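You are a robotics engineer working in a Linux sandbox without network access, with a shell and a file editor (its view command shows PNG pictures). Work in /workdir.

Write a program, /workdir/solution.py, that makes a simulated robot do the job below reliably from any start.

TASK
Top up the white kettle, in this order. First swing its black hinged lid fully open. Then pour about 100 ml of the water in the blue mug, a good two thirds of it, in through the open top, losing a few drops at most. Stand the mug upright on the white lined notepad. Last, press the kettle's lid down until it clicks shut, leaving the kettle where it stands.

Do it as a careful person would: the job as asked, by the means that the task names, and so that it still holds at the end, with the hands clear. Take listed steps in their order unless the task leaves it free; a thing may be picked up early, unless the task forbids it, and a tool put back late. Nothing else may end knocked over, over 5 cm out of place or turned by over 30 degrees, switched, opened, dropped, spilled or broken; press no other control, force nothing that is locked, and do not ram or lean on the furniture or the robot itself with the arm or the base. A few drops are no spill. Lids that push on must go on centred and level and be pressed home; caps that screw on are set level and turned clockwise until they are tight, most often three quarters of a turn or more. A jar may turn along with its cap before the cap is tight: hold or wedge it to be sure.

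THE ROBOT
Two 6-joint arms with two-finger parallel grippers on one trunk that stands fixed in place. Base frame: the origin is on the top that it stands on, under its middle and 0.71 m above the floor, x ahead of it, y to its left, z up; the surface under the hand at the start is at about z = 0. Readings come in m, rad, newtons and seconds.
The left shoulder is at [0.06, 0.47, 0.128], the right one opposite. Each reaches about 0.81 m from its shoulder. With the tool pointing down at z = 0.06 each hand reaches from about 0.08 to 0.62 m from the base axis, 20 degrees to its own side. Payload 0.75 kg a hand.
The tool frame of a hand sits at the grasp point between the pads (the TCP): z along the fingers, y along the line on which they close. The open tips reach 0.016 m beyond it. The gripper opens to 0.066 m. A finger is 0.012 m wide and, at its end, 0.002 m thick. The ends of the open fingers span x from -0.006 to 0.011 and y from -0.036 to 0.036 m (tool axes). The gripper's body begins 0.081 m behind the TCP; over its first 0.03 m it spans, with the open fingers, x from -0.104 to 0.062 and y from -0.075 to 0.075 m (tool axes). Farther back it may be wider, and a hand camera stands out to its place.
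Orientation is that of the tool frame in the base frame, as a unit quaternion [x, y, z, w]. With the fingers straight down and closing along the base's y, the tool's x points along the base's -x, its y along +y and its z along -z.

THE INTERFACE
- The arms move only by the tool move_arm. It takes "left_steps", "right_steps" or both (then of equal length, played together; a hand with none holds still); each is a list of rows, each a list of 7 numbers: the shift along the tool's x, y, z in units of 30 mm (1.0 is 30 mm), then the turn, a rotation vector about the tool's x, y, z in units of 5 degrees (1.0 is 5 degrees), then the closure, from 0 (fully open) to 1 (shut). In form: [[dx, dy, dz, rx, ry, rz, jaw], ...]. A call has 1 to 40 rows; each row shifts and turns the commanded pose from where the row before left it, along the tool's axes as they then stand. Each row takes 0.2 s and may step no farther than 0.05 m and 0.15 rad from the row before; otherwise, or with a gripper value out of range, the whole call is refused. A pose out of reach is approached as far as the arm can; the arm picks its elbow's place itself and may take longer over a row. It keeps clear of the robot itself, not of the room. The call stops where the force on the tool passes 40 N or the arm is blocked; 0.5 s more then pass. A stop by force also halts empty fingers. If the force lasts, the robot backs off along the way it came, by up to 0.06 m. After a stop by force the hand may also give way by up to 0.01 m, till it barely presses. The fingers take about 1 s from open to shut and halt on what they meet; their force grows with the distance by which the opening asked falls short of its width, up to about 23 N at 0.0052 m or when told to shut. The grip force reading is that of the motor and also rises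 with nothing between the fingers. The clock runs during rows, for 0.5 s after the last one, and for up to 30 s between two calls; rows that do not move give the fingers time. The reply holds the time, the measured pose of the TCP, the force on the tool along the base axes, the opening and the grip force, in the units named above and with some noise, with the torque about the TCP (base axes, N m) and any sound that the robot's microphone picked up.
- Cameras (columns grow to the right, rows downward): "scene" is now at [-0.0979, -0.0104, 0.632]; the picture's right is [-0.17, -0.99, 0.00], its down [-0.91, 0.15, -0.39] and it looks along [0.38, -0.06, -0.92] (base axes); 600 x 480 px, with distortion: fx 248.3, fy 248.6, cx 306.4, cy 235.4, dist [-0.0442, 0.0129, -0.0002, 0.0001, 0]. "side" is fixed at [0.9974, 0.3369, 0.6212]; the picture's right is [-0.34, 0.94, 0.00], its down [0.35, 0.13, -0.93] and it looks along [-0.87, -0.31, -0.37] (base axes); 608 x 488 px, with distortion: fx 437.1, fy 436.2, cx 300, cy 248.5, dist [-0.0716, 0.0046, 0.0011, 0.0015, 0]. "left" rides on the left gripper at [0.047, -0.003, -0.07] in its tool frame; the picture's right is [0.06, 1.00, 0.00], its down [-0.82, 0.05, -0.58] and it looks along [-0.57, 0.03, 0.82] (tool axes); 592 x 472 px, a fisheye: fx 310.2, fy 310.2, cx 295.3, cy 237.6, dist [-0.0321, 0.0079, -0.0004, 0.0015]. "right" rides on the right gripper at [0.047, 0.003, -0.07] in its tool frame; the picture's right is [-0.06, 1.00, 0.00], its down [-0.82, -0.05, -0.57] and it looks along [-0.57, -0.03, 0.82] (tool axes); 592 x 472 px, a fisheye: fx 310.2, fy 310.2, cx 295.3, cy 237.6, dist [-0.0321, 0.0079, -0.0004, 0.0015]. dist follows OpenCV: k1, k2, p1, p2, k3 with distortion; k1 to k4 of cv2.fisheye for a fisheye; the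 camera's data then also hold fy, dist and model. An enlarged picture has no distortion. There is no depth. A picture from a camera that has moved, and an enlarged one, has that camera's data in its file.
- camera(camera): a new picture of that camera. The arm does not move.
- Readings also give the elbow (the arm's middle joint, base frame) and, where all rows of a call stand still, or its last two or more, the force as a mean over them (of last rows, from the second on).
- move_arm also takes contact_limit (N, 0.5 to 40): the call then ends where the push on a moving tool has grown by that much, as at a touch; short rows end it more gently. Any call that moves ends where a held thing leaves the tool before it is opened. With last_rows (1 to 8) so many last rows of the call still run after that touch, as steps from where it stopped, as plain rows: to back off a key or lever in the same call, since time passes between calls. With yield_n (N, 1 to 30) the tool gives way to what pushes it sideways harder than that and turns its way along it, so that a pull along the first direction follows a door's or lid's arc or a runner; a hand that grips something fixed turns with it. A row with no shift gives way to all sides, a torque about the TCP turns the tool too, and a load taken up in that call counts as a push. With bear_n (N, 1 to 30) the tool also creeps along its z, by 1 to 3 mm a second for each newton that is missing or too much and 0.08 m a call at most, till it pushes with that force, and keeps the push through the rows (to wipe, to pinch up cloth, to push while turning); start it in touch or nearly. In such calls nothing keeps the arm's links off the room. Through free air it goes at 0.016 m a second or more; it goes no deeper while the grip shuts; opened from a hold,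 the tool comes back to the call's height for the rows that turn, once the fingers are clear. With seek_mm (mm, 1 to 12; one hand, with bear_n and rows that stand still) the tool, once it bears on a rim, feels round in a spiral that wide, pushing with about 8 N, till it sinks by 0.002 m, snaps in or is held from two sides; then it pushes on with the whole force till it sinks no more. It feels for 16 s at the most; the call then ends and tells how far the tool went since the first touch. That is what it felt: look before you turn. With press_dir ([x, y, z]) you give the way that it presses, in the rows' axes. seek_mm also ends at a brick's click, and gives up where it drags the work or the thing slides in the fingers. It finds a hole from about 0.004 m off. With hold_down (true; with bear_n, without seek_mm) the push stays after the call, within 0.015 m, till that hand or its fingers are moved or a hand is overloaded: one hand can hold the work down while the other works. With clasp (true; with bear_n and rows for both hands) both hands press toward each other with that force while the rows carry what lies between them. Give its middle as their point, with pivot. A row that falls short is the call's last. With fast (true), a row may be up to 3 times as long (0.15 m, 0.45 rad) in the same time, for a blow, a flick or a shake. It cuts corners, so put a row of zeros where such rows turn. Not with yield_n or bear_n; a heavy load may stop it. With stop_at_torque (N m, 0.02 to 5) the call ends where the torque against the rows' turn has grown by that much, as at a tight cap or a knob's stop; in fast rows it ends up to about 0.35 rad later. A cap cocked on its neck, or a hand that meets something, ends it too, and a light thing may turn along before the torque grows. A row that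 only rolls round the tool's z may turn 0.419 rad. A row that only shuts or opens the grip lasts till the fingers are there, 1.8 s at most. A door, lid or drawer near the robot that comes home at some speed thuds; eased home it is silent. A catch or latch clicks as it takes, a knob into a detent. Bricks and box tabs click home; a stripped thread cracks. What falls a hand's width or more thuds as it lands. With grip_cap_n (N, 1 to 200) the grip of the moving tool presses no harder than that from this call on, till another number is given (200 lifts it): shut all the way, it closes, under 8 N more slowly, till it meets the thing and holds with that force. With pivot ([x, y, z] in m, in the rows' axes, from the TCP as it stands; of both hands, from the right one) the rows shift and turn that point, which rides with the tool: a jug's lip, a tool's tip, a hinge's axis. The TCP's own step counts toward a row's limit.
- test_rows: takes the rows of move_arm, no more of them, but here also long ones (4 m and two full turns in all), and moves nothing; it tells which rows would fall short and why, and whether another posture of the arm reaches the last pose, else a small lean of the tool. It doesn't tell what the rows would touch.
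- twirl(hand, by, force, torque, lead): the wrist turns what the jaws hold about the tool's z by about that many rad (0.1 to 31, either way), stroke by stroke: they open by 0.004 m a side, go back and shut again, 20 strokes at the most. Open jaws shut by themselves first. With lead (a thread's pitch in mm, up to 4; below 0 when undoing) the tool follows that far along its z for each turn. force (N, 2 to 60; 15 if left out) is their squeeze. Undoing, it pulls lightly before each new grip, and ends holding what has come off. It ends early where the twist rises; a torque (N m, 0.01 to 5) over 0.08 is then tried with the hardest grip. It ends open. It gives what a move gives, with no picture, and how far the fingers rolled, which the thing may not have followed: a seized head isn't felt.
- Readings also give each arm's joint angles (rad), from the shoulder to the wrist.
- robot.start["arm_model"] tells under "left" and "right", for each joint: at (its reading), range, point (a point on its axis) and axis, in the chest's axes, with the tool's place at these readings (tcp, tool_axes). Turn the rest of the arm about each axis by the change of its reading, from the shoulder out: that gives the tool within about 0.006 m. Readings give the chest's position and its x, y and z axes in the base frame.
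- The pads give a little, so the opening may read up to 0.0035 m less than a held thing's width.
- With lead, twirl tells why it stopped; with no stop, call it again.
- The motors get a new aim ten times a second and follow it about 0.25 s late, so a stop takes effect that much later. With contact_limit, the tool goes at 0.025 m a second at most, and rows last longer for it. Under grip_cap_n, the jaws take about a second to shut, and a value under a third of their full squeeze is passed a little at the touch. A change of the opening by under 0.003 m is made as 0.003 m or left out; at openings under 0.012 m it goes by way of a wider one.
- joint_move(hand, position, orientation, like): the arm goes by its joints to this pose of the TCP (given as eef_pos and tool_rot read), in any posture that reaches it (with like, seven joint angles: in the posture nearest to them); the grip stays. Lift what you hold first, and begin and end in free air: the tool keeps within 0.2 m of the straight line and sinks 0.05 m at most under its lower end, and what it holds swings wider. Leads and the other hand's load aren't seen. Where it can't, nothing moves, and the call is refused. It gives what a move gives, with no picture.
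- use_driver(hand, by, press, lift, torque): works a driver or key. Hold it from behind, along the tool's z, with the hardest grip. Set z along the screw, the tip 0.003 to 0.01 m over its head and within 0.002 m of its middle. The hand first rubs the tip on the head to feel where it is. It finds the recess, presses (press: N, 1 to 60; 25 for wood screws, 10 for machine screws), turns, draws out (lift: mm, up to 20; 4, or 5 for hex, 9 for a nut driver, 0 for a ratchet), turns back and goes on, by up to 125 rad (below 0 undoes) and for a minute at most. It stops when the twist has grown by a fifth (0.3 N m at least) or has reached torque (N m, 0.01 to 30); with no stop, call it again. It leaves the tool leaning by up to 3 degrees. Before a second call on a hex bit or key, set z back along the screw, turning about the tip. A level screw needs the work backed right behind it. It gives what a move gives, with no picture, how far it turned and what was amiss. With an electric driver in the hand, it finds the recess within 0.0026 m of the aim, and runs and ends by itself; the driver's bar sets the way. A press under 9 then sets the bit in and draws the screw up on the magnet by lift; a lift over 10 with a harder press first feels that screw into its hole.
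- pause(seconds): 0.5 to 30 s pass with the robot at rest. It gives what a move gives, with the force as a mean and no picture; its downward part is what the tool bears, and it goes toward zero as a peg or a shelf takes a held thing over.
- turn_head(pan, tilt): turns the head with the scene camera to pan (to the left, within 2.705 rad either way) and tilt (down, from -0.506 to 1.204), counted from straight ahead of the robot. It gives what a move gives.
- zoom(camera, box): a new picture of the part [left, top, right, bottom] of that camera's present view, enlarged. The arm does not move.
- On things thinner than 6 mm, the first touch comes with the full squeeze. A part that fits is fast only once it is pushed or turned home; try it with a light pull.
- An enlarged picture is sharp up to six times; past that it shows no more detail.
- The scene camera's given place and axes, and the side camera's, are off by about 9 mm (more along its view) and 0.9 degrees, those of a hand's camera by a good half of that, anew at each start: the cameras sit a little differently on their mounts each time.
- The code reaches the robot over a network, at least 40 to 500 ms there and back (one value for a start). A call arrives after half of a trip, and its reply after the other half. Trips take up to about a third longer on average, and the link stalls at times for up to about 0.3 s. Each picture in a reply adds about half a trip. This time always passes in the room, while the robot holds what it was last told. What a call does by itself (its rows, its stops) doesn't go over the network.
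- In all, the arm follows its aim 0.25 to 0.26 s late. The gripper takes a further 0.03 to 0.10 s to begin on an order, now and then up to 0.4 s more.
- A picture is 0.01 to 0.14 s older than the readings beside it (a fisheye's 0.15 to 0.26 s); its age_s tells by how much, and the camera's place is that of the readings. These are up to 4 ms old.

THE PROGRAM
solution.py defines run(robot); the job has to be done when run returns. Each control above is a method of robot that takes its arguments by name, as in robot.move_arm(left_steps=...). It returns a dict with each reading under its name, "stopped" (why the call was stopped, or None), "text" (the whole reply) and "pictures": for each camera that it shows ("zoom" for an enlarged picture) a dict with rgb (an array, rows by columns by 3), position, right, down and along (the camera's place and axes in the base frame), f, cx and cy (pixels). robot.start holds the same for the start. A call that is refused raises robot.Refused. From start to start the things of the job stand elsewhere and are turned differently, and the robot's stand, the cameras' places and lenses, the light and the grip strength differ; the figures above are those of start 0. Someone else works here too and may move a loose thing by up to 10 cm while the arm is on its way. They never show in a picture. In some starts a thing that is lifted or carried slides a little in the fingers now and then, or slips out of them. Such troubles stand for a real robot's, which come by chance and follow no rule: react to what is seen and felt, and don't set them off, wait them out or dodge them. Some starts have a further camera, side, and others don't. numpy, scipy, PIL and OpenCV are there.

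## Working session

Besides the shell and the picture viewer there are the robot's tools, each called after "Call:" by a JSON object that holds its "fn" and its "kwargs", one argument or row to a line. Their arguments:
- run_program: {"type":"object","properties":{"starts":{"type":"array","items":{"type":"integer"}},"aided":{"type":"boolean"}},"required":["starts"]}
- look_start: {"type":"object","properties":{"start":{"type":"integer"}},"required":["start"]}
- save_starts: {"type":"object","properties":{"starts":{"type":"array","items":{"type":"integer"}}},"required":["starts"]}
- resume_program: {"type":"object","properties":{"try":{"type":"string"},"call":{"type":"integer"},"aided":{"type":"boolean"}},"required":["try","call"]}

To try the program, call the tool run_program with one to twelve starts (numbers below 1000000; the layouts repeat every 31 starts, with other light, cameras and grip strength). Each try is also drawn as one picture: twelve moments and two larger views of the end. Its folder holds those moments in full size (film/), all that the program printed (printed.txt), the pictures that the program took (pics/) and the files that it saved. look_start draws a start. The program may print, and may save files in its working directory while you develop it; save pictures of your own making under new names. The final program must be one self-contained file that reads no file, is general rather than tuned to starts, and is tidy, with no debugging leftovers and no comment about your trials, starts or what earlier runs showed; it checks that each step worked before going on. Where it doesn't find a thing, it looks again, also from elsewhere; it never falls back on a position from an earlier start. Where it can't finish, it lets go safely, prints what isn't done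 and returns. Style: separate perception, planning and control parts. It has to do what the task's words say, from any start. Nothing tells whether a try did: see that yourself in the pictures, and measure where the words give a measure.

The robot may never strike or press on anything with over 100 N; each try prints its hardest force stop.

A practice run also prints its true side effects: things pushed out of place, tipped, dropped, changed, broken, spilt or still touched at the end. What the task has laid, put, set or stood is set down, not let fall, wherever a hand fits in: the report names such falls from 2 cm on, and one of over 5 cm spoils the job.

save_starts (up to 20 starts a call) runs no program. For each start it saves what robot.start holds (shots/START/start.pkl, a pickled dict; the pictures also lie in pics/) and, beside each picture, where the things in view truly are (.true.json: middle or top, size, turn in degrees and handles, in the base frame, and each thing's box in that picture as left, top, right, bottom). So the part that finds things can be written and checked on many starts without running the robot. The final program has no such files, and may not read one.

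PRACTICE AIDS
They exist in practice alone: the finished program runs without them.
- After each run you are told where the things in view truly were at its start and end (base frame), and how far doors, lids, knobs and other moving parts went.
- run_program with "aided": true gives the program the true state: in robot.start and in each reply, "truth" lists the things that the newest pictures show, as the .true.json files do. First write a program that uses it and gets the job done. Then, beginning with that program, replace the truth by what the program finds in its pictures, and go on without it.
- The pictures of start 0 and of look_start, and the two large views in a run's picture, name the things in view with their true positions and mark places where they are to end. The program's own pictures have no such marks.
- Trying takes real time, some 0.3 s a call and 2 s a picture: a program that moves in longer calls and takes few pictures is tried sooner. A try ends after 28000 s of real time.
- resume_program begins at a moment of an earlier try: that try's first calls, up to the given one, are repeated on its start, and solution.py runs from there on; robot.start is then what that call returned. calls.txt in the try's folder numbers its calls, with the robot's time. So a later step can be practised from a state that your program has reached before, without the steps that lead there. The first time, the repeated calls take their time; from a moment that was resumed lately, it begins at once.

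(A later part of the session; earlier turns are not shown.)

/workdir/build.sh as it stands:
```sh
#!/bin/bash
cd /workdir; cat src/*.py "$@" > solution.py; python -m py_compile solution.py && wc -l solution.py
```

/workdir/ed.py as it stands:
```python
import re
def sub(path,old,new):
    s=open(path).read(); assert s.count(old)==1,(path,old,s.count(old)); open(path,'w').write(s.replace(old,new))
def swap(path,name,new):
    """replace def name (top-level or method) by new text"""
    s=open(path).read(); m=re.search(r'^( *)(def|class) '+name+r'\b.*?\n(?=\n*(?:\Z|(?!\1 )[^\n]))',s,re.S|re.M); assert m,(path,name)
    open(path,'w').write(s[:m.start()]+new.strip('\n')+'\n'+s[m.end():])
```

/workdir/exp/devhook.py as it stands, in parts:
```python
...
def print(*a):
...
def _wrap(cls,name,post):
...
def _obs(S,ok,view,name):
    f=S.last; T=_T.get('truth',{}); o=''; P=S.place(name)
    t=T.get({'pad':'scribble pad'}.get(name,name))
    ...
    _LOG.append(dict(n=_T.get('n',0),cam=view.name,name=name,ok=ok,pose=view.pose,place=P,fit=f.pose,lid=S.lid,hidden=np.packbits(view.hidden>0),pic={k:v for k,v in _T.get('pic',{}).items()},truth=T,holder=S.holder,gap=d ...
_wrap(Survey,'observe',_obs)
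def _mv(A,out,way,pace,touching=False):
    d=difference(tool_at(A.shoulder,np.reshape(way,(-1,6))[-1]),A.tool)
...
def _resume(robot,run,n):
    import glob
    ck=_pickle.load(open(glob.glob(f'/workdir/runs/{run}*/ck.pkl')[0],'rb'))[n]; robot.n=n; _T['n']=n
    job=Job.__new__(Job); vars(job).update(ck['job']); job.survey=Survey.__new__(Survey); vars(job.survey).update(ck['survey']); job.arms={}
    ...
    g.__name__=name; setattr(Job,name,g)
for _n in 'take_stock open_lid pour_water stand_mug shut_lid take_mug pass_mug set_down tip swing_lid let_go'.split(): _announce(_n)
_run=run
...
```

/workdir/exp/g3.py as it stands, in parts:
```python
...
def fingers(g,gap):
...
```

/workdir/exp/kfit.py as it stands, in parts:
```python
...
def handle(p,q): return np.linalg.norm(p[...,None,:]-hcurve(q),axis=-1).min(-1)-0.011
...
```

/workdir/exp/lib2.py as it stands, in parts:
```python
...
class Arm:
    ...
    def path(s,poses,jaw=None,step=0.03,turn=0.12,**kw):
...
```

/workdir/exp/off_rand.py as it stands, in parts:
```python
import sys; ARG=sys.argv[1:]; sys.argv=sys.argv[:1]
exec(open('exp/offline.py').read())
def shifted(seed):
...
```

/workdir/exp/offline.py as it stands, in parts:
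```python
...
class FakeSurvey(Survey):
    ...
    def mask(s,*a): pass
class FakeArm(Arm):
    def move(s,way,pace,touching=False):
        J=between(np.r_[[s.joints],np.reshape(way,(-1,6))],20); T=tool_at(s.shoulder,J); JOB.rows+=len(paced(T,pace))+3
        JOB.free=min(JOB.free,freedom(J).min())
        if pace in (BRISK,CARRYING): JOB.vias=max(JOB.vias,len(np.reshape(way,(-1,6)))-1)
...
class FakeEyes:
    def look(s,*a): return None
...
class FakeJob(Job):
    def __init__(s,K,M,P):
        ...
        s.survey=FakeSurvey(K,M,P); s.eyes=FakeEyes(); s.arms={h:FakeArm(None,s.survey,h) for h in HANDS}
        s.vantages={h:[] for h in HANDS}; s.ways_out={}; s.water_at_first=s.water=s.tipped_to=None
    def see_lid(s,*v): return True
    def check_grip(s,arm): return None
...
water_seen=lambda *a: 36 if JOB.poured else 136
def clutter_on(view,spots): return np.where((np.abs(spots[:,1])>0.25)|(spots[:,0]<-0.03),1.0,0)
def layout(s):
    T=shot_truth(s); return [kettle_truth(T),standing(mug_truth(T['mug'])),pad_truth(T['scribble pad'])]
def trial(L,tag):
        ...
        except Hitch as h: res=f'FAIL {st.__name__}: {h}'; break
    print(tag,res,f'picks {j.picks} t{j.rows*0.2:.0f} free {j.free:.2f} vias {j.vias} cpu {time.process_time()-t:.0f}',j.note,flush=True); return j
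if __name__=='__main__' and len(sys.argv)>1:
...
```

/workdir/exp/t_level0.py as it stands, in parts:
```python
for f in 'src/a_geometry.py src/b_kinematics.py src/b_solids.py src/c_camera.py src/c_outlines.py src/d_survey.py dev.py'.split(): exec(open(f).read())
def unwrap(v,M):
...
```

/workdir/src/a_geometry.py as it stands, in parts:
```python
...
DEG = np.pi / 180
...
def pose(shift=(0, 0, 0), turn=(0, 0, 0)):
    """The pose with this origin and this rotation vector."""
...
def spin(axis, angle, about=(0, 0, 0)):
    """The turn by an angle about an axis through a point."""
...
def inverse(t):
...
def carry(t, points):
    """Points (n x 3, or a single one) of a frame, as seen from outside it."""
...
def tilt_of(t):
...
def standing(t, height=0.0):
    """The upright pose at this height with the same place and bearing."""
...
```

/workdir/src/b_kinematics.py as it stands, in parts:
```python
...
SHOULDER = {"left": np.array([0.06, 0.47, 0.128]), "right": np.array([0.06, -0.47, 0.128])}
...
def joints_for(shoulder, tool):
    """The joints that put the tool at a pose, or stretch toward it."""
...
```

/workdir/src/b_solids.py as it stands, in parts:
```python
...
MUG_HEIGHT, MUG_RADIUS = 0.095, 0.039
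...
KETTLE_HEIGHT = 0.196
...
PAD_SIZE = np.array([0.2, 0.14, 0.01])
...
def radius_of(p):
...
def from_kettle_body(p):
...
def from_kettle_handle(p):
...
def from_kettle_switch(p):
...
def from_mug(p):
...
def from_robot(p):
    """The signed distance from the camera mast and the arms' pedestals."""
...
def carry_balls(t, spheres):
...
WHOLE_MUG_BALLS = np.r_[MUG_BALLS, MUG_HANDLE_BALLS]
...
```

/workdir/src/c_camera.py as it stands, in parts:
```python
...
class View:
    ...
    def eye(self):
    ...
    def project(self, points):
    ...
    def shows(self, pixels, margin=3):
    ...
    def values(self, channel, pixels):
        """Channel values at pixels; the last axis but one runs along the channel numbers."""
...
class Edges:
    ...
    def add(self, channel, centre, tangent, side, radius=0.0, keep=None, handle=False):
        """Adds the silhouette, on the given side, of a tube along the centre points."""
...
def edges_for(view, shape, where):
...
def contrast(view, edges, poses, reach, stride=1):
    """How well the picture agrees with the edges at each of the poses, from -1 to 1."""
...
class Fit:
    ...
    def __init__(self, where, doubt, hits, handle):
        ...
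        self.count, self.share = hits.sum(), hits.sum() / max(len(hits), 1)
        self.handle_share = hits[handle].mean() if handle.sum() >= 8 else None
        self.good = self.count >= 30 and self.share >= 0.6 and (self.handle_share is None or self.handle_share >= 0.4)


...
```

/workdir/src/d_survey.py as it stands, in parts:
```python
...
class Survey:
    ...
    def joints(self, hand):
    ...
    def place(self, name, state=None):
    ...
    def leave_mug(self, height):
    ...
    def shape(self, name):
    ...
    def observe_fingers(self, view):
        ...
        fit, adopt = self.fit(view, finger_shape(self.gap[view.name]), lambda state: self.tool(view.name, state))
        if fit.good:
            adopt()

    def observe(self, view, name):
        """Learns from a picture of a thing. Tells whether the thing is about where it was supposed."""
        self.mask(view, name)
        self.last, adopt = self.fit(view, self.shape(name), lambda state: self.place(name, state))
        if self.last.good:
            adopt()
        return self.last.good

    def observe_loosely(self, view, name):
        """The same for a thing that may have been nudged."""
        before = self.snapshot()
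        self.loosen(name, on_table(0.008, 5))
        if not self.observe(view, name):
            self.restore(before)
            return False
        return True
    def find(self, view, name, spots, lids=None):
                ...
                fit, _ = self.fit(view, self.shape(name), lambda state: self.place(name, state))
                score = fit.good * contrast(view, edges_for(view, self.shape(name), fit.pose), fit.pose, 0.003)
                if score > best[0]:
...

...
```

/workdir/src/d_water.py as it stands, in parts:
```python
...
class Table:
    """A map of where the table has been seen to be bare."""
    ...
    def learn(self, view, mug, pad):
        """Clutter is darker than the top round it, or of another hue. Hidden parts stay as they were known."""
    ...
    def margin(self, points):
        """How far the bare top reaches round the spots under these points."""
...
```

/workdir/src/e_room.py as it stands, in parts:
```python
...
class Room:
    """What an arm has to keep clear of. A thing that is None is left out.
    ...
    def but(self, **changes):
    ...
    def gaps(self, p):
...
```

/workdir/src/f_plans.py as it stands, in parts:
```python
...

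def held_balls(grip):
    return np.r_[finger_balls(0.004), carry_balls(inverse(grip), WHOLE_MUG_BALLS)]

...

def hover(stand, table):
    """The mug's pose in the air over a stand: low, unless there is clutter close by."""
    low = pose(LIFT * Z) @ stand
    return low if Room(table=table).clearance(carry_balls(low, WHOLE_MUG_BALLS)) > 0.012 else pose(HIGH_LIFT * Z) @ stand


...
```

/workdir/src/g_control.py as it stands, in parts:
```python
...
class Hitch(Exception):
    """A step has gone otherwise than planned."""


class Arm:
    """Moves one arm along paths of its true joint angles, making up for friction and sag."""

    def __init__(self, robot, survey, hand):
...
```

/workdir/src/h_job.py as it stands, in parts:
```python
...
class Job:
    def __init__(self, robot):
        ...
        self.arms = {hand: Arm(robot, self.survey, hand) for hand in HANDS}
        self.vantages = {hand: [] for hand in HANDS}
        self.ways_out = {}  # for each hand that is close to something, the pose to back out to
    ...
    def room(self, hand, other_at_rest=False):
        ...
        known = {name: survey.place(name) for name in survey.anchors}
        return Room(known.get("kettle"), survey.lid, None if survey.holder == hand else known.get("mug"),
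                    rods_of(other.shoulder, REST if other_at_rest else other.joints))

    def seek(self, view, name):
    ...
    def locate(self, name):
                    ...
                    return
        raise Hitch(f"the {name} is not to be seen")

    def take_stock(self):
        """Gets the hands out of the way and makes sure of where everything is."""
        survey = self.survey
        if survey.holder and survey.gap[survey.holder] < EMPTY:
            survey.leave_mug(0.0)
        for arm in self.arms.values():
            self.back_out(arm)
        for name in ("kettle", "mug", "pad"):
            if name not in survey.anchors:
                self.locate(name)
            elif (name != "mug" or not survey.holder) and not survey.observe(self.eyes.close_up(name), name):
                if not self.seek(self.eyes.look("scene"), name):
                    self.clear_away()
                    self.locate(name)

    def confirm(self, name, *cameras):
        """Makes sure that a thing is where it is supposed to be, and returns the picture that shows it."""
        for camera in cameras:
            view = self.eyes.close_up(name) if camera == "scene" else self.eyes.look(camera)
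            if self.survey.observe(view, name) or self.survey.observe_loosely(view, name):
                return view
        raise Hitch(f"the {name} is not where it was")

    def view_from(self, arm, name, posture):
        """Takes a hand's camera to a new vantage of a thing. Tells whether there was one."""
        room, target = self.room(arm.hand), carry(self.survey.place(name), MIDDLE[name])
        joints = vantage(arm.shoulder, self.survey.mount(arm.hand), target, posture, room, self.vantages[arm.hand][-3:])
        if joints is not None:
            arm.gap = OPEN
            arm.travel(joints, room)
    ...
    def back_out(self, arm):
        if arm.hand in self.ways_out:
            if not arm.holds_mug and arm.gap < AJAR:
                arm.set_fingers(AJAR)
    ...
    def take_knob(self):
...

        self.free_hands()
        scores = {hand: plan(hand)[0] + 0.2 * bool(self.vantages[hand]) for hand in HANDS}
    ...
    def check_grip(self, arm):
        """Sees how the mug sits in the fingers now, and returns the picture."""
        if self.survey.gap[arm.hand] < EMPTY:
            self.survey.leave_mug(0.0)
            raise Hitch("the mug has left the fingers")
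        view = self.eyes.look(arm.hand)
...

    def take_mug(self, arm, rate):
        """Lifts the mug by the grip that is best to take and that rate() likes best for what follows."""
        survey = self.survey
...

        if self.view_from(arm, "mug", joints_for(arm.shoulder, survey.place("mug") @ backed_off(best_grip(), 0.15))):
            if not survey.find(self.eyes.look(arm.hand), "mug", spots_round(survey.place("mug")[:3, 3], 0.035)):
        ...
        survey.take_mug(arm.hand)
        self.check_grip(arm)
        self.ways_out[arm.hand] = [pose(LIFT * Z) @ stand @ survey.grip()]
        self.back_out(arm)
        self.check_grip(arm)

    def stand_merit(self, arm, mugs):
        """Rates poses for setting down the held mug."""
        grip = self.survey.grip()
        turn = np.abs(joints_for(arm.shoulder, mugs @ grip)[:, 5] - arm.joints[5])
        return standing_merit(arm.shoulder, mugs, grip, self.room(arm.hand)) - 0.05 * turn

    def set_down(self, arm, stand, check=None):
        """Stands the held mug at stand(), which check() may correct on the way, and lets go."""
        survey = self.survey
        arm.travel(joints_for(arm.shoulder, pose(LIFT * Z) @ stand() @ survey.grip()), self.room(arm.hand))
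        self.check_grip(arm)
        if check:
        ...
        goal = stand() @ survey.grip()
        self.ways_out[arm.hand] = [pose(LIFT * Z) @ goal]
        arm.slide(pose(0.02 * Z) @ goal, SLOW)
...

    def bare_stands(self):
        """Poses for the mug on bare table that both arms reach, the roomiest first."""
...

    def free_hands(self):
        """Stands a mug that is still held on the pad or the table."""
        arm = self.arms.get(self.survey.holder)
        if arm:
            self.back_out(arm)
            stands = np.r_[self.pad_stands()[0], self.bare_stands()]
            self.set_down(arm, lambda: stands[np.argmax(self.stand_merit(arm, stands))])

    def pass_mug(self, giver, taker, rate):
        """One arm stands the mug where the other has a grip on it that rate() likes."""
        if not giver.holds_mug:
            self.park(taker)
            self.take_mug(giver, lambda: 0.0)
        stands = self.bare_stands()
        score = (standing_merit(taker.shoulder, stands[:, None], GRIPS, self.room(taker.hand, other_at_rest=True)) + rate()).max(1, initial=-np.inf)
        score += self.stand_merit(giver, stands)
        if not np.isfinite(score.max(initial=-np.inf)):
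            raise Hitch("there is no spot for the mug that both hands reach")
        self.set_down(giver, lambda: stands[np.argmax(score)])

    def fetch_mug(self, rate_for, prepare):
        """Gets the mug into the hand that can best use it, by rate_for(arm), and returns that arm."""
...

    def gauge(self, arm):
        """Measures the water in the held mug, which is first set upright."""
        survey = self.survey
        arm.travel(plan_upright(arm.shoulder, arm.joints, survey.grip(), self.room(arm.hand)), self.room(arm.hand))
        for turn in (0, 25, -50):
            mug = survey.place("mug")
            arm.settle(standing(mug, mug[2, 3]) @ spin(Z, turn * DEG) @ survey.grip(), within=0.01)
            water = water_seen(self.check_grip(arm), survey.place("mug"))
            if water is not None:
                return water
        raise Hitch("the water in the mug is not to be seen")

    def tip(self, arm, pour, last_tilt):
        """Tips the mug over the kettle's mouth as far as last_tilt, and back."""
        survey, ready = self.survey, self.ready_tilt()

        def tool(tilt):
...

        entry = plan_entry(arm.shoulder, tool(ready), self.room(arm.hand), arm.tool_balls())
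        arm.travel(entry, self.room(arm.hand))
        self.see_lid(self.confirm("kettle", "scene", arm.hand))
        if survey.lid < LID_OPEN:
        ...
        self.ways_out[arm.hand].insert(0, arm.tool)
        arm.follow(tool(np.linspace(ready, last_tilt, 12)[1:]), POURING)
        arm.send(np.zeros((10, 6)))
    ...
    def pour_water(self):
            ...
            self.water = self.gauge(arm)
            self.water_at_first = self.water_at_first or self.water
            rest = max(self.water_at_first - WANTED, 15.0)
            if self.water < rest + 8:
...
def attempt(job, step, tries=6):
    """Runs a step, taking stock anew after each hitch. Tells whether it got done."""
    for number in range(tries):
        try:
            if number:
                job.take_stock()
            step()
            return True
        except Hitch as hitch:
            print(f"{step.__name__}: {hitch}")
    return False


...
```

```bash
cd /workdir; export OMP_NUM_THREADS=1; cat > /tmp/e3.py <<'E'
import sys; sys.path.insert(0,'/workdir')
from ed import *
# ---- perception
sub('src/c_camera.py','''        self.handle_share = hits[handle].mean() if handle.sum() >= 8 else None
        self.good = self.count >= 30 and self.share >= 0.6 and (self.handle_share is None or self.handle_share >= 0.4)
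''','''        self.handle_share = hits[handle].mean() if handle.sum() >= 8 else 1.0
        self.good = self.count >= 15 and self.share >= max(0.6, 0.9 - 0.01 * self.count) and self.handle_share >= 0.4
''')
swap('src/d_survey.py','observe','''
    def observe(self, view, name):
        """Learns from a picture of a thing. Tells whether the thing is about where it was supposed."""
        self.mask(view, name)
        fit, adopt = self.fit(view, self.shape(name), lambda state: self.place(name, state))
        if fit.good:
            adopt()
        return fit.good

    def in_sight(self, view, name):
        """Whether a picture would show enough of a thing to tell if it is still there."""
        self.mask(view, name)
        where = self.place(name)
        return view.shows(view.project(carry(where, edges_for(view, self.shape(name), where).point))).sum() >= 25
''')
sub('src/d_survey.py','score = fit.good * contrast(','score = (fit.good and fit.count >= 30) * contrast(')
sub('src/d_survey.py','''        if fit.good:
            adopt()

    def observe(''','''        if fit.good and fit.count >= 30:
            adopt()

    def observe(''')
# ---- plans
sub('src/f_plans.py','def held_balls','''def holds_well(grip):
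    """Whether the fingers still reach well down the mug's wall, and about along it."""
    return MUG_HEIGHT - carry(grip, 0.016 * Z)[2] > PINCH / 2 and tilt_of(grip) > 165 * DEG


def held_balls''')
sub('src/f_plans.py','def hover(','''def elbow_room(mugs, table):
    """How far standing mugs are from the clutter on the table."""
    return (table.margin(carry(mugs, WHOLE_MUG_BALLS[:, :3])) - WHOLE_MUG_BALLS[:, 3]).min(-1)


def hover(''')
sub('src/f_plans.py','''    low = pose(LIFT * Z) @ stand
    return low if Room(table=table).clearance(carry_balls(low, WHOLE_MUG_BALLS)) > 0.012 else pose(HIGH_LIFT * Z) @ stand
''','''    return pose((LIFT if elbow_room(stand, table) > 0.008 else HIGH_LIFT) * Z) @ stand
''')
# ---- control
swap('src/g_control.py','travel','''
    def route(self, start, goal, room):
        """Joint waypoints between two postures, round the obstacles."""
        route = plan_route(self.shoulder, start, goal, room, self.tool_balls(), self.survey.grip() if self.holds_mug else None)
        if route is None:
            raise Hitch(f"the {self.hand} arm has no free route")
        return route[1:]

    def travel(self, joints, room):
        self.move(self.route(self.joints, joints, room), CARRYING if self.holds_mug else BRISK)
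''')
sub('src/g_control.py','''    """A step has gone otherwise than planned."""
''','''    """A step has gone otherwise than planned."""


class Lost(Hitch):
    """A thing has been sought from all sides, in vain."""
''')
# ---- job
j='src/h_job.py'
sub(j,'''        self.vantages = {hand''','''        self.table = Table()
        self.missed = {"kettle", "mug", "pad"}  # the things that have to be sought
        self.vantages = {hand''')
sub(j,'''        return Room(known.get("kettle"), survey.lid, None if survey.holder == hand else known.get("mug"),
                    rods_of(other.shoulder, REST if other_at_rest else other.joints))
''','''        room = Room(known.get("kettle"), survey.lid, known.get("mug"), rods_of(other.shoulder, REST if other_at_rest else other.joints))
        return room.but(mug=None, table=self.table) if survey.holder == hand else room

    def map_table(self):
        survey, view = self.survey, self.eyes.look("scene")
        survey.mask(view, "table")
        self.table.learn(view, None if survey.holder else survey.place("mug"), survey.place("pad"))
''')
sub(j,'raise Hitch(f"the {name} is not to be seen")','raise Lost(f"the {name} is not to be seen")')
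swap(j,'take_stock','''
    def take_stock(self):
        """Gets the hands out of the way and makes sure of where everything is."""
        survey = self.survey
        if survey.holder and survey.gap[survey.holder] < EMPTY:
            survey.leave_mug(0.0)
            self.missed.add("mug")
        for arm in self.arms.values():
            self.back_out(arm)
        for name in ("kettle", "mug", "pad"):
            if name not in survey.anchors:
                self.locate(name)
            elif name != "mug" or not survey.holder:
                view = self.eyes.close_up(name)
                doubted = name in self.missed or survey.in_sight(view, name)
                if not survey.observe(view, name) and doubted and not self.seek(self.eyes.look("scene"), name):
                    self.clear_away()
                    self.locate(name)
            self.missed.discard(name)
        self.map_table()
''')
swap(j,'confirm','''
    def confirm(self, name, *cameras):
        """Makes sure that a thing, unless it is hidden, is where it is supposed to be. Returns the last picture."""
        survey, in_sight = self.survey, False
        for camera in cameras:
            view = self.eyes.close_up(name) if camera == "scene" else self.eyes.look(camera)
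            if survey.observe(view, name) or survey.observe_loosely(view, name):
                return view
            in_sight |= survey.in_sight(view, name)
        if in_sight:
            self.missed.add(name)
            raise Hitch(f"the {name} is not where it was")
        return view
''')
sub(j,'''            self.survey.leave_mug(0.0)
            raise Hitch("the mug has left the fingers")''','''            raise Hitch("the mug has left the fingers")''')
sub(j,'''    def take_mug(self, arm, rate):
        """Lifts the mug by the grip''','''    def check_hold(self, arm):
        """Sets the mug down, to be taken afresh, if it has slid far in the fingers."""
        self.check_grip(arm)
        if not holds_well(self.survey.grip()):
            self.free_hands()
            raise Hitch("the mug has slid too far in the fingers")

    def take_mug(self, arm, rate):
        """Takes hold of the mug by the grip''')
sub(j,'''        if self.view_from(arm, "mug", joints_for''','''        self.map_table()
        if self.view_from(arm, "mug", joints_for''')
sub(j,'''        self.ways_out[arm.hand] = [pose(LIFT * Z) @ stand @ survey.grip()]
        self.back_out(arm)
        self.check_grip(arm)
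''','''        self.ways_out[arm.hand] = [hover(stand, self.table) @ survey.grip()]

    def carry_mug(self, arm, joints):
        """Takes the held mug to a posture. The route is planned before any lift, to keep its time in the air short."""
        lift = self.ways_out.get(arm.hand)
        route = arm.route(joints_for(arm.shoulder, lift[-1]) if lift else arm.joints, joints, self.room(arm.hand))
        if lift:
            self.back_out(arm)
            self.check_hold(arm)
        arm.move(route, CARRYING)

    def bring_over(self, arm, stand):
        self.carry_mug(arm, joints_for(arm.shoulder, hover(stand, self.table) @ self.survey.grip()))
''')
sub(j,'''        arm.travel(joints_for(arm.shoulder, pose(LIFT * Z) @ stand() @ survey.grip()), self.room(arm.hand))
''','''        self.bring_over(arm, stand())
''')
sub(j,'self.ways_out[arm.hand] = [pose(LIFT * Z) @ goal]','self.ways_out[arm.hand] = [hover(stand(), self.table) @ survey.grip()]')
swap(j,'stand_merit','''
    def stand_merit(self, arm, mugs):
        """Rates poses for setting down the held mug."""
        grip = self.survey.grip()
        turn = np.abs(joints_for(arm.shoulder, mugs @ grip)[:, 5] - arm.joints[5])
        roomy = np.minimum(elbow_room(mugs, self.table), 0.02)
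        return standing_merit(arm.shoulder, mugs, grip, self.room(arm.hand)) - 0.05 * turn + 30 * roomy
''')
swap(j,'bare_stands','''
    def bare_stands(self, *arms):
        """Poses for the mug on roomy spots of bare table that these arms reach, rather near it than far."""
        room = self.room("left", other_at_rest=True).but(mug=None, floor=None)
        spots = spots_round(np.array([0.25, 0, 0]), 0.35, 0.025)
        reach = np.max([radius_of(spots - arm.shoulder) for arm in arms], 0)
        spots = spots[(reach < 0.58) & (self.table.margin(spots) > 0.045)]
        score = np.minimum(room.gaps(spots + 0.06 * Z), 0.11) + 0.5 * np.minimum(self.table.margin(spots), 0.09)
        score -= 0.1 * radius_of(spots - self.survey.place("mug")[:3, 3])
        stands = free_stands(spots[np.argsort(-score)[:20]], room, 0.02)
        return stands[elbow_room(stands, self.table) > -0.005]

    def haven(self, arm):
        """Where the held mug is best set down: on the pad once it has been poured from, or else on bare table."""
        table = self.bare_stands(arm), 0.0
        for stands, liking in (table, self.pad_stands())[::1 if self.tipped_to is None else -1]:
            score = self.stand_merit(arm, stands) + liking
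            if np.isfinite(score).any():
                return stands[np.argmax(score)]
        raise Hitch("there is no spot to stand the mug on")
''')
swap(j,'free_hands','''
    def free_hands(self):
        """Sets down a mug that is still held."""
        arm = self.arms.get(self.survey.holder)
        if arm:
            self.back_out(arm)
            stand = self.haven(arm)
            self.set_down(arm, lambda: stand)
''')
swap(j,'pass_mug','''
    def pass_mug(self, giver, taker, rate):
        """One arm stands the mug where the other has a grip on it that rate() likes."""
        if not giver.holds_mug:
            self.park(taker)
            self.take_mug(giver, lambda: 0.0)
        stands, room = self.bare_stands(giver, taker), self.room(taker.hand, other_at_rest=True)
        score = (standing_merit(taker.shoulder, stands[:, None], GRIPS, room) + rate()).max(1, initial=-np.inf)
        score += self.stand_merit(giver, stands)
        if not np.isfinite(score).any():
            raise Hitch("there is no spot for the mug that both hands reach")
        self.set_down(giver, lambda: stands[np.argmax(score)])
''')
swap(j,'gauge','''
    def gauge(self, arm):
        """Measures the water in the held mug, which is first brought down if it is high in the air."""
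        survey = self.survey
        if survey.place("mug")[2, 3] > HIGH_LIFT + 0.02:
            self.bring_over(arm, self.haven(arm))
        for turn in (0, 20, -40):
            if turn:
                self.back_out(arm)
                mug = survey.place("mug")
                arm.slide(standing(mug, mug[2, 3]) @ spin(Z, turn * DEG) @ survey.grip(), SLOW)
            water = water_seen(self.check_grip(arm), survey.place("mug"))
            if water is not None:
                return water
        raise Hitch("the water in the mug is not to be seen")
''')
sub(j,'''        entry = plan_entry(arm.shoulder, tool(ready), self.room(arm.hand), arm.tool_balls())
        arm.travel(entry, self.room(arm.hand))
''','''        self.carry_mug(arm, plan_entry(arm.shoulder, tool(ready), self.room(arm.hand), arm.tool_balls()))
''')
sub(j,'''        self.check_grip(arm)
        self.ways_out[arm.hand] = [arm.tool]
''','''        self.check_hold(arm)
        self.ways_out[arm.hand] = [arm.tool]
''')
sub(j,'''        arm.follow(tool(np.linspace(ready, last_tilt, 12)[1:]), POURING)''','''        self.tipped_to = last_tilt
        arm.follow(tool(np.linspace(ready, last_tilt, 12)[1:]), POURING)''')
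sub(j,'''            self.water_at_first = self.water_at_first or self.water
''','''            if self.tipped_to is None:
                self.water_at_first = self.water
''')
sub(j,'''    for number in range(tries):
        try:
            if number:
                job.take_stock()
            step()
            return True
        except Hitch as hitch:
            print(f"{step.__name__}: {hitch}")
    return False
''','''    hitches = []
    while len(hitches) < tries and sum(isinstance(hitch, Lost) for hitch in hitches) < 2:
        try:
            if hitches:
                job.take_stock()
            step()
            return True
        except Hitch as hitch:
            print(f"{step.__name__}: {hitch}")
            hitches.append(hitch)
    return False
''')
# ---- dev tools
sub('exp/devhook.py','f=S.last; T=',"f=_T['fit']; T=")
sub('exp/devhook.py',"_wrap(Survey,'observe',_obs)","_wrap(Survey,'observe',_obs)\n_wrap(Survey,'fit',lambda S,out,*a:_T.update(fit=out[0]))")
sub('exp/devhook.py','tip swing_lid let_go','tip swing_lid let_go carry_mug gauge free_hands')
o='exp/offline.py'
sub(o,"s.water_at_first=s.water=s.tipped_to=None\n","""s.water_at_first=s.water=s.tipped_to=None; s.table=Table(); s.missed=set(); s.high=0; s.low=0
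    def map_table(s):
        t=s.table; P=t.POINTS; K=s.survey.place('kettle'); eye=np.array([-0.098,-0.01,0.632])
        b=~((P[...,1]>0.22)&(P[...,0]>0.2)|(P[...,1]<-0.44)|(radius_of(P-[0.45,-0.17,0])<0.05)|(radius_of(P-[0.38,-0.33,0])<0.02)|(from_robot(P+0.01*Z)<0.005)|(radius_of(P-SHOULDER['right'])<0.11))
        for z in np.linspace(0,0.2,6):
            l=carry(inverse(K),P+(eye-P)*z/eye[2]); b&=np.minimum(np.minimum(from_kettle_body(l),from_kettle_handle(l)),from_kettle_switch(l))>0.012
        b|=(np.abs(carry(inverse(s.survey.place('pad')),P)[...,:2])<PAD_SIZE[:2]/2+0.015).all(-1)
        if not s.survey.holder: b|=from_mug(carry(inverse(s.survey.place('mug')),P+0.04*Z))<0.022
        t.bare=b; t.margins=t.CELL*distance_transform_edt(np.pad(b,1))[1:-1,1:-1]
""")
sub(o,"        JOB.free=min(","""        if s.holds_mug:
            h=(paced(T,pace)@inverse(s.survey.grip()))[:,2,3]; JOB.high+=0.2*(h>0.06).sum(); JOB.low+=0.2*(h<=0.06).sum()
        JOB.free=min(""")
sub(o,"t{j.rows*0.2:.0f} free","t{j.rows*0.2:.0f} high {j.high:.0f} low {j.low:.0f} free")
sub(o,"def clutter_on(view,spots): return np.where((np.abs(spots[:,1])>0.25)|(spots[:,0]<-0.03),1.0,0)\n","")
E
python /tmp/e3.py && (python exp/offline.py 0 > /tmp/o0 2>&1 & python exp/offline.py 1 > /tmp/o1 2>&1; wait; cat /tmp/o0 /tmp/o1)
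```

```text
0 ok picks 1 t115 high 16 low 10 free 0.26 vias 1 cpu 9  lidl(330,20,20) pourr3.4 lidl(330,20,20)
2 ok picks 3 t203 high 28 low 34 free 0.11 vias 5 cpu 12  lidr(180,-40,-10) pourl3.1 lidr(180,-40,-10)
5 ok picks 3 t194 high 26 low 31 free 0.09 vias 4 cpu 12  lidl(150,-30,-30) pourl3.0 lidl(150,-30,-30)
7 ok picks 1 t131 high 16 low 19 free 0.26 vias 1 cpu 8  lidl(210,-30,-30) pourr3.2 lidl(210,-30,-30)
10 ok picks 1 t114 high 24 low 7 free 0.19 vias 3 cpu 11  lidr(180,0,0) pourr3.5 lidr(180,0,0)
12 ok picks 1 t119 high 23 low 10 free 0.22 vias 2 cpu 8  lidl(75,30,30) pourr3.4 lidl(75,30,30)
14 ok picks 3 t197 high 31 low 29 free 0.11 vias 4 cpu 15  lidl(315,20,20) pourl3.4 lidl(315,20,20)
16 ok picks 3 t189 high 28 low 31 free 0.07 vias 5 cpu 10  lidl(45,-50,-50) pourl3.4 lidl(45,-50,-50)
18 ok picks 1 t121 high 16 low 14 free 0.00 vias 3 cpu 9  lidl(180,-40,-10) pourr3.2 lidl(180,-40,-10)
20 ok picks 1 t123 high 17 low 14 free 0.28 vias 2 cpu 6  lidl(210,-30,-30) pourr3.2 lidl(210,-30,-30)
22 ok picks 1 t121 high 18 low 12 free 0.18 vias 3 cpu 11  lidl(30,20,20) pourr3.4 lidl(30,20,20)
24 ok picks 1 t131 high 17 low 16 free 0.23 vias 2 cpu 7  lidl(180,-10,-10) pourr3.2 lidl(180,-10,-10)
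26 ok picks 3 t186 high 23 low 31 free 0.11 vias 3 cpu 13  lidl(75,-40,-40) pourl3.3 lidl(75,-40,-40)
28 ok picks 3 t193 high 32 low 34 free 0.03 vias 3 cpu 27  lidl(210,20,20) pourl3.5 lidl(210,20,20)
1 ok picks 3 t189 high 29 low 31 free 0.13 vias 3 cpu 15  lidr(30,40,20) pourl3.4 lidr(165,-30,20)
4 ok picks 1 t116 high 22 low 10 free 0.14 vias 3 cpu 8  lidr(315,20,20) pourr3.5 lidr(315,20,20)
6 ok picks 1 t121 high 15 low 19 free 0.15 vias 2 cpu 4  lidl(255,-40,-40) pourr2.6 lidl(255,-40,-40)
9 ok picks 3 t181 high 20 low 29 free 0.12 vias 4 cpu 9  lidr(150,-50,-30) pourl2.9 lidr(150,-50,-30)
11 ok picks 1 t109 high 18 low 9 free 0.28 vias 2 cpu 7  lidl(330,30,20) pourr3.4 lidl(330,30,20)
13 ok picks 1 t107 high 20 low 12 free 0.17 vias 3 cpu 7  lidr(285,40,40) pourr3.1 lidr(285,40,40)
15 ok picks 2 t145 high 15 low 20 free 0.11 vias 1 cpu 10  lidr(90,-50,-60) pourl3.4 lidr(90,-50,-60)
17 ok picks 1 t125 high 18 low 12 free 0.13 vias 2 cpu 5  lidl(135,40,40) pourr2.6 lidl(135,40,40)
19 ok picks 3 t183 high 24 low 29 free 0.01 vias 4 cpu 9  lidl(75,-50,-50) pourl3.4 lidl(75,-50,-50)
21 ok picks 3 t169 high 16 low 26 free 0.10 vias 1 cpu 11  lidl(285,-80,-90) pourl3.4 lidl(285,-80,-90)
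23 ok picks 1 t104 high 18 low 11 free 0.12 vias 4 cpu 8  lidr(285,40,40) pourr3.0 lidr(285,40,40)
25 ok picks 1 t121 high 17 low 10 free 0.30 vias 2 cpu 8  lidl(45,30,20) pourr3.4 lidl(45,30,20)
27 ok picks 1 t118 high 25 low 11 free 0.09 vias 5 cpu 9  lidr(210,-20,-20) pourr3.2 lidr(210,-20,-20)
30 ok picks 1 t127 high 20 low 12 free 0.10 vias 3 cpu 8  lidl(150,-30,-30) pourr3.2 lidl(150,-30,-30)
```

```bash
cd /workdir; export OMP_NUM_THREADS=1; cat > /tmp/e4.py <<'E'
import sys; sys.path.insert(0,'/workdir')
from ed import *
j='src/h_job.py'
sub(j,'''        if survey.holder and survey.gap[survey.holder] < EMPTY:
            survey.leave_mug(0.0)
            self.missed.add("mug")
        for arm in self.arms.values():
''','''        self.note_loss()
        for arm in self.arms.values():
''')
sub(j,'''    def take_stock(self):''','''    def note_loss(self):
        """Tells whether the fingers that held the mug have shut on nothing. A low hand must then rise from it."""
        survey, arm = self.survey, self.arms.get(self.survey.holder)
        if arm is None or survey.gap[arm.hand] > EMPTY:
            return False
        survey.leave_mug(0.0)
        self.missed.add("mug")
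        if arm.tool[2, 3] < KETTLE_HEIGHT:
            self.ways_out[arm.hand] = [pose(STAND_OFF * Z) @ arm.tool]
        return True

    def take_stock(self):''')
sub(j,'''        if self.survey.gap[arm.hand] < EMPTY:
            raise Hitch("the mug has left''','''        if self.note_loss():
            raise Hitch("the mug has left''')
sub(j,'''            if not arm.holds_mug and arm.gap < AJAR:''','''            if not arm.holds_mug and EMPTY < self.survey.gap[arm.hand] and arm.gap < AJAR:''')
sub(j,'''        """Sets down a mug that is still held."""
''','''        """Sets down a mug that is still held."""
        self.note_loss()
''')
E
python /tmp/e4.py && ./build.sh exp/devhook.py
```

```text
1988 solution.py
```

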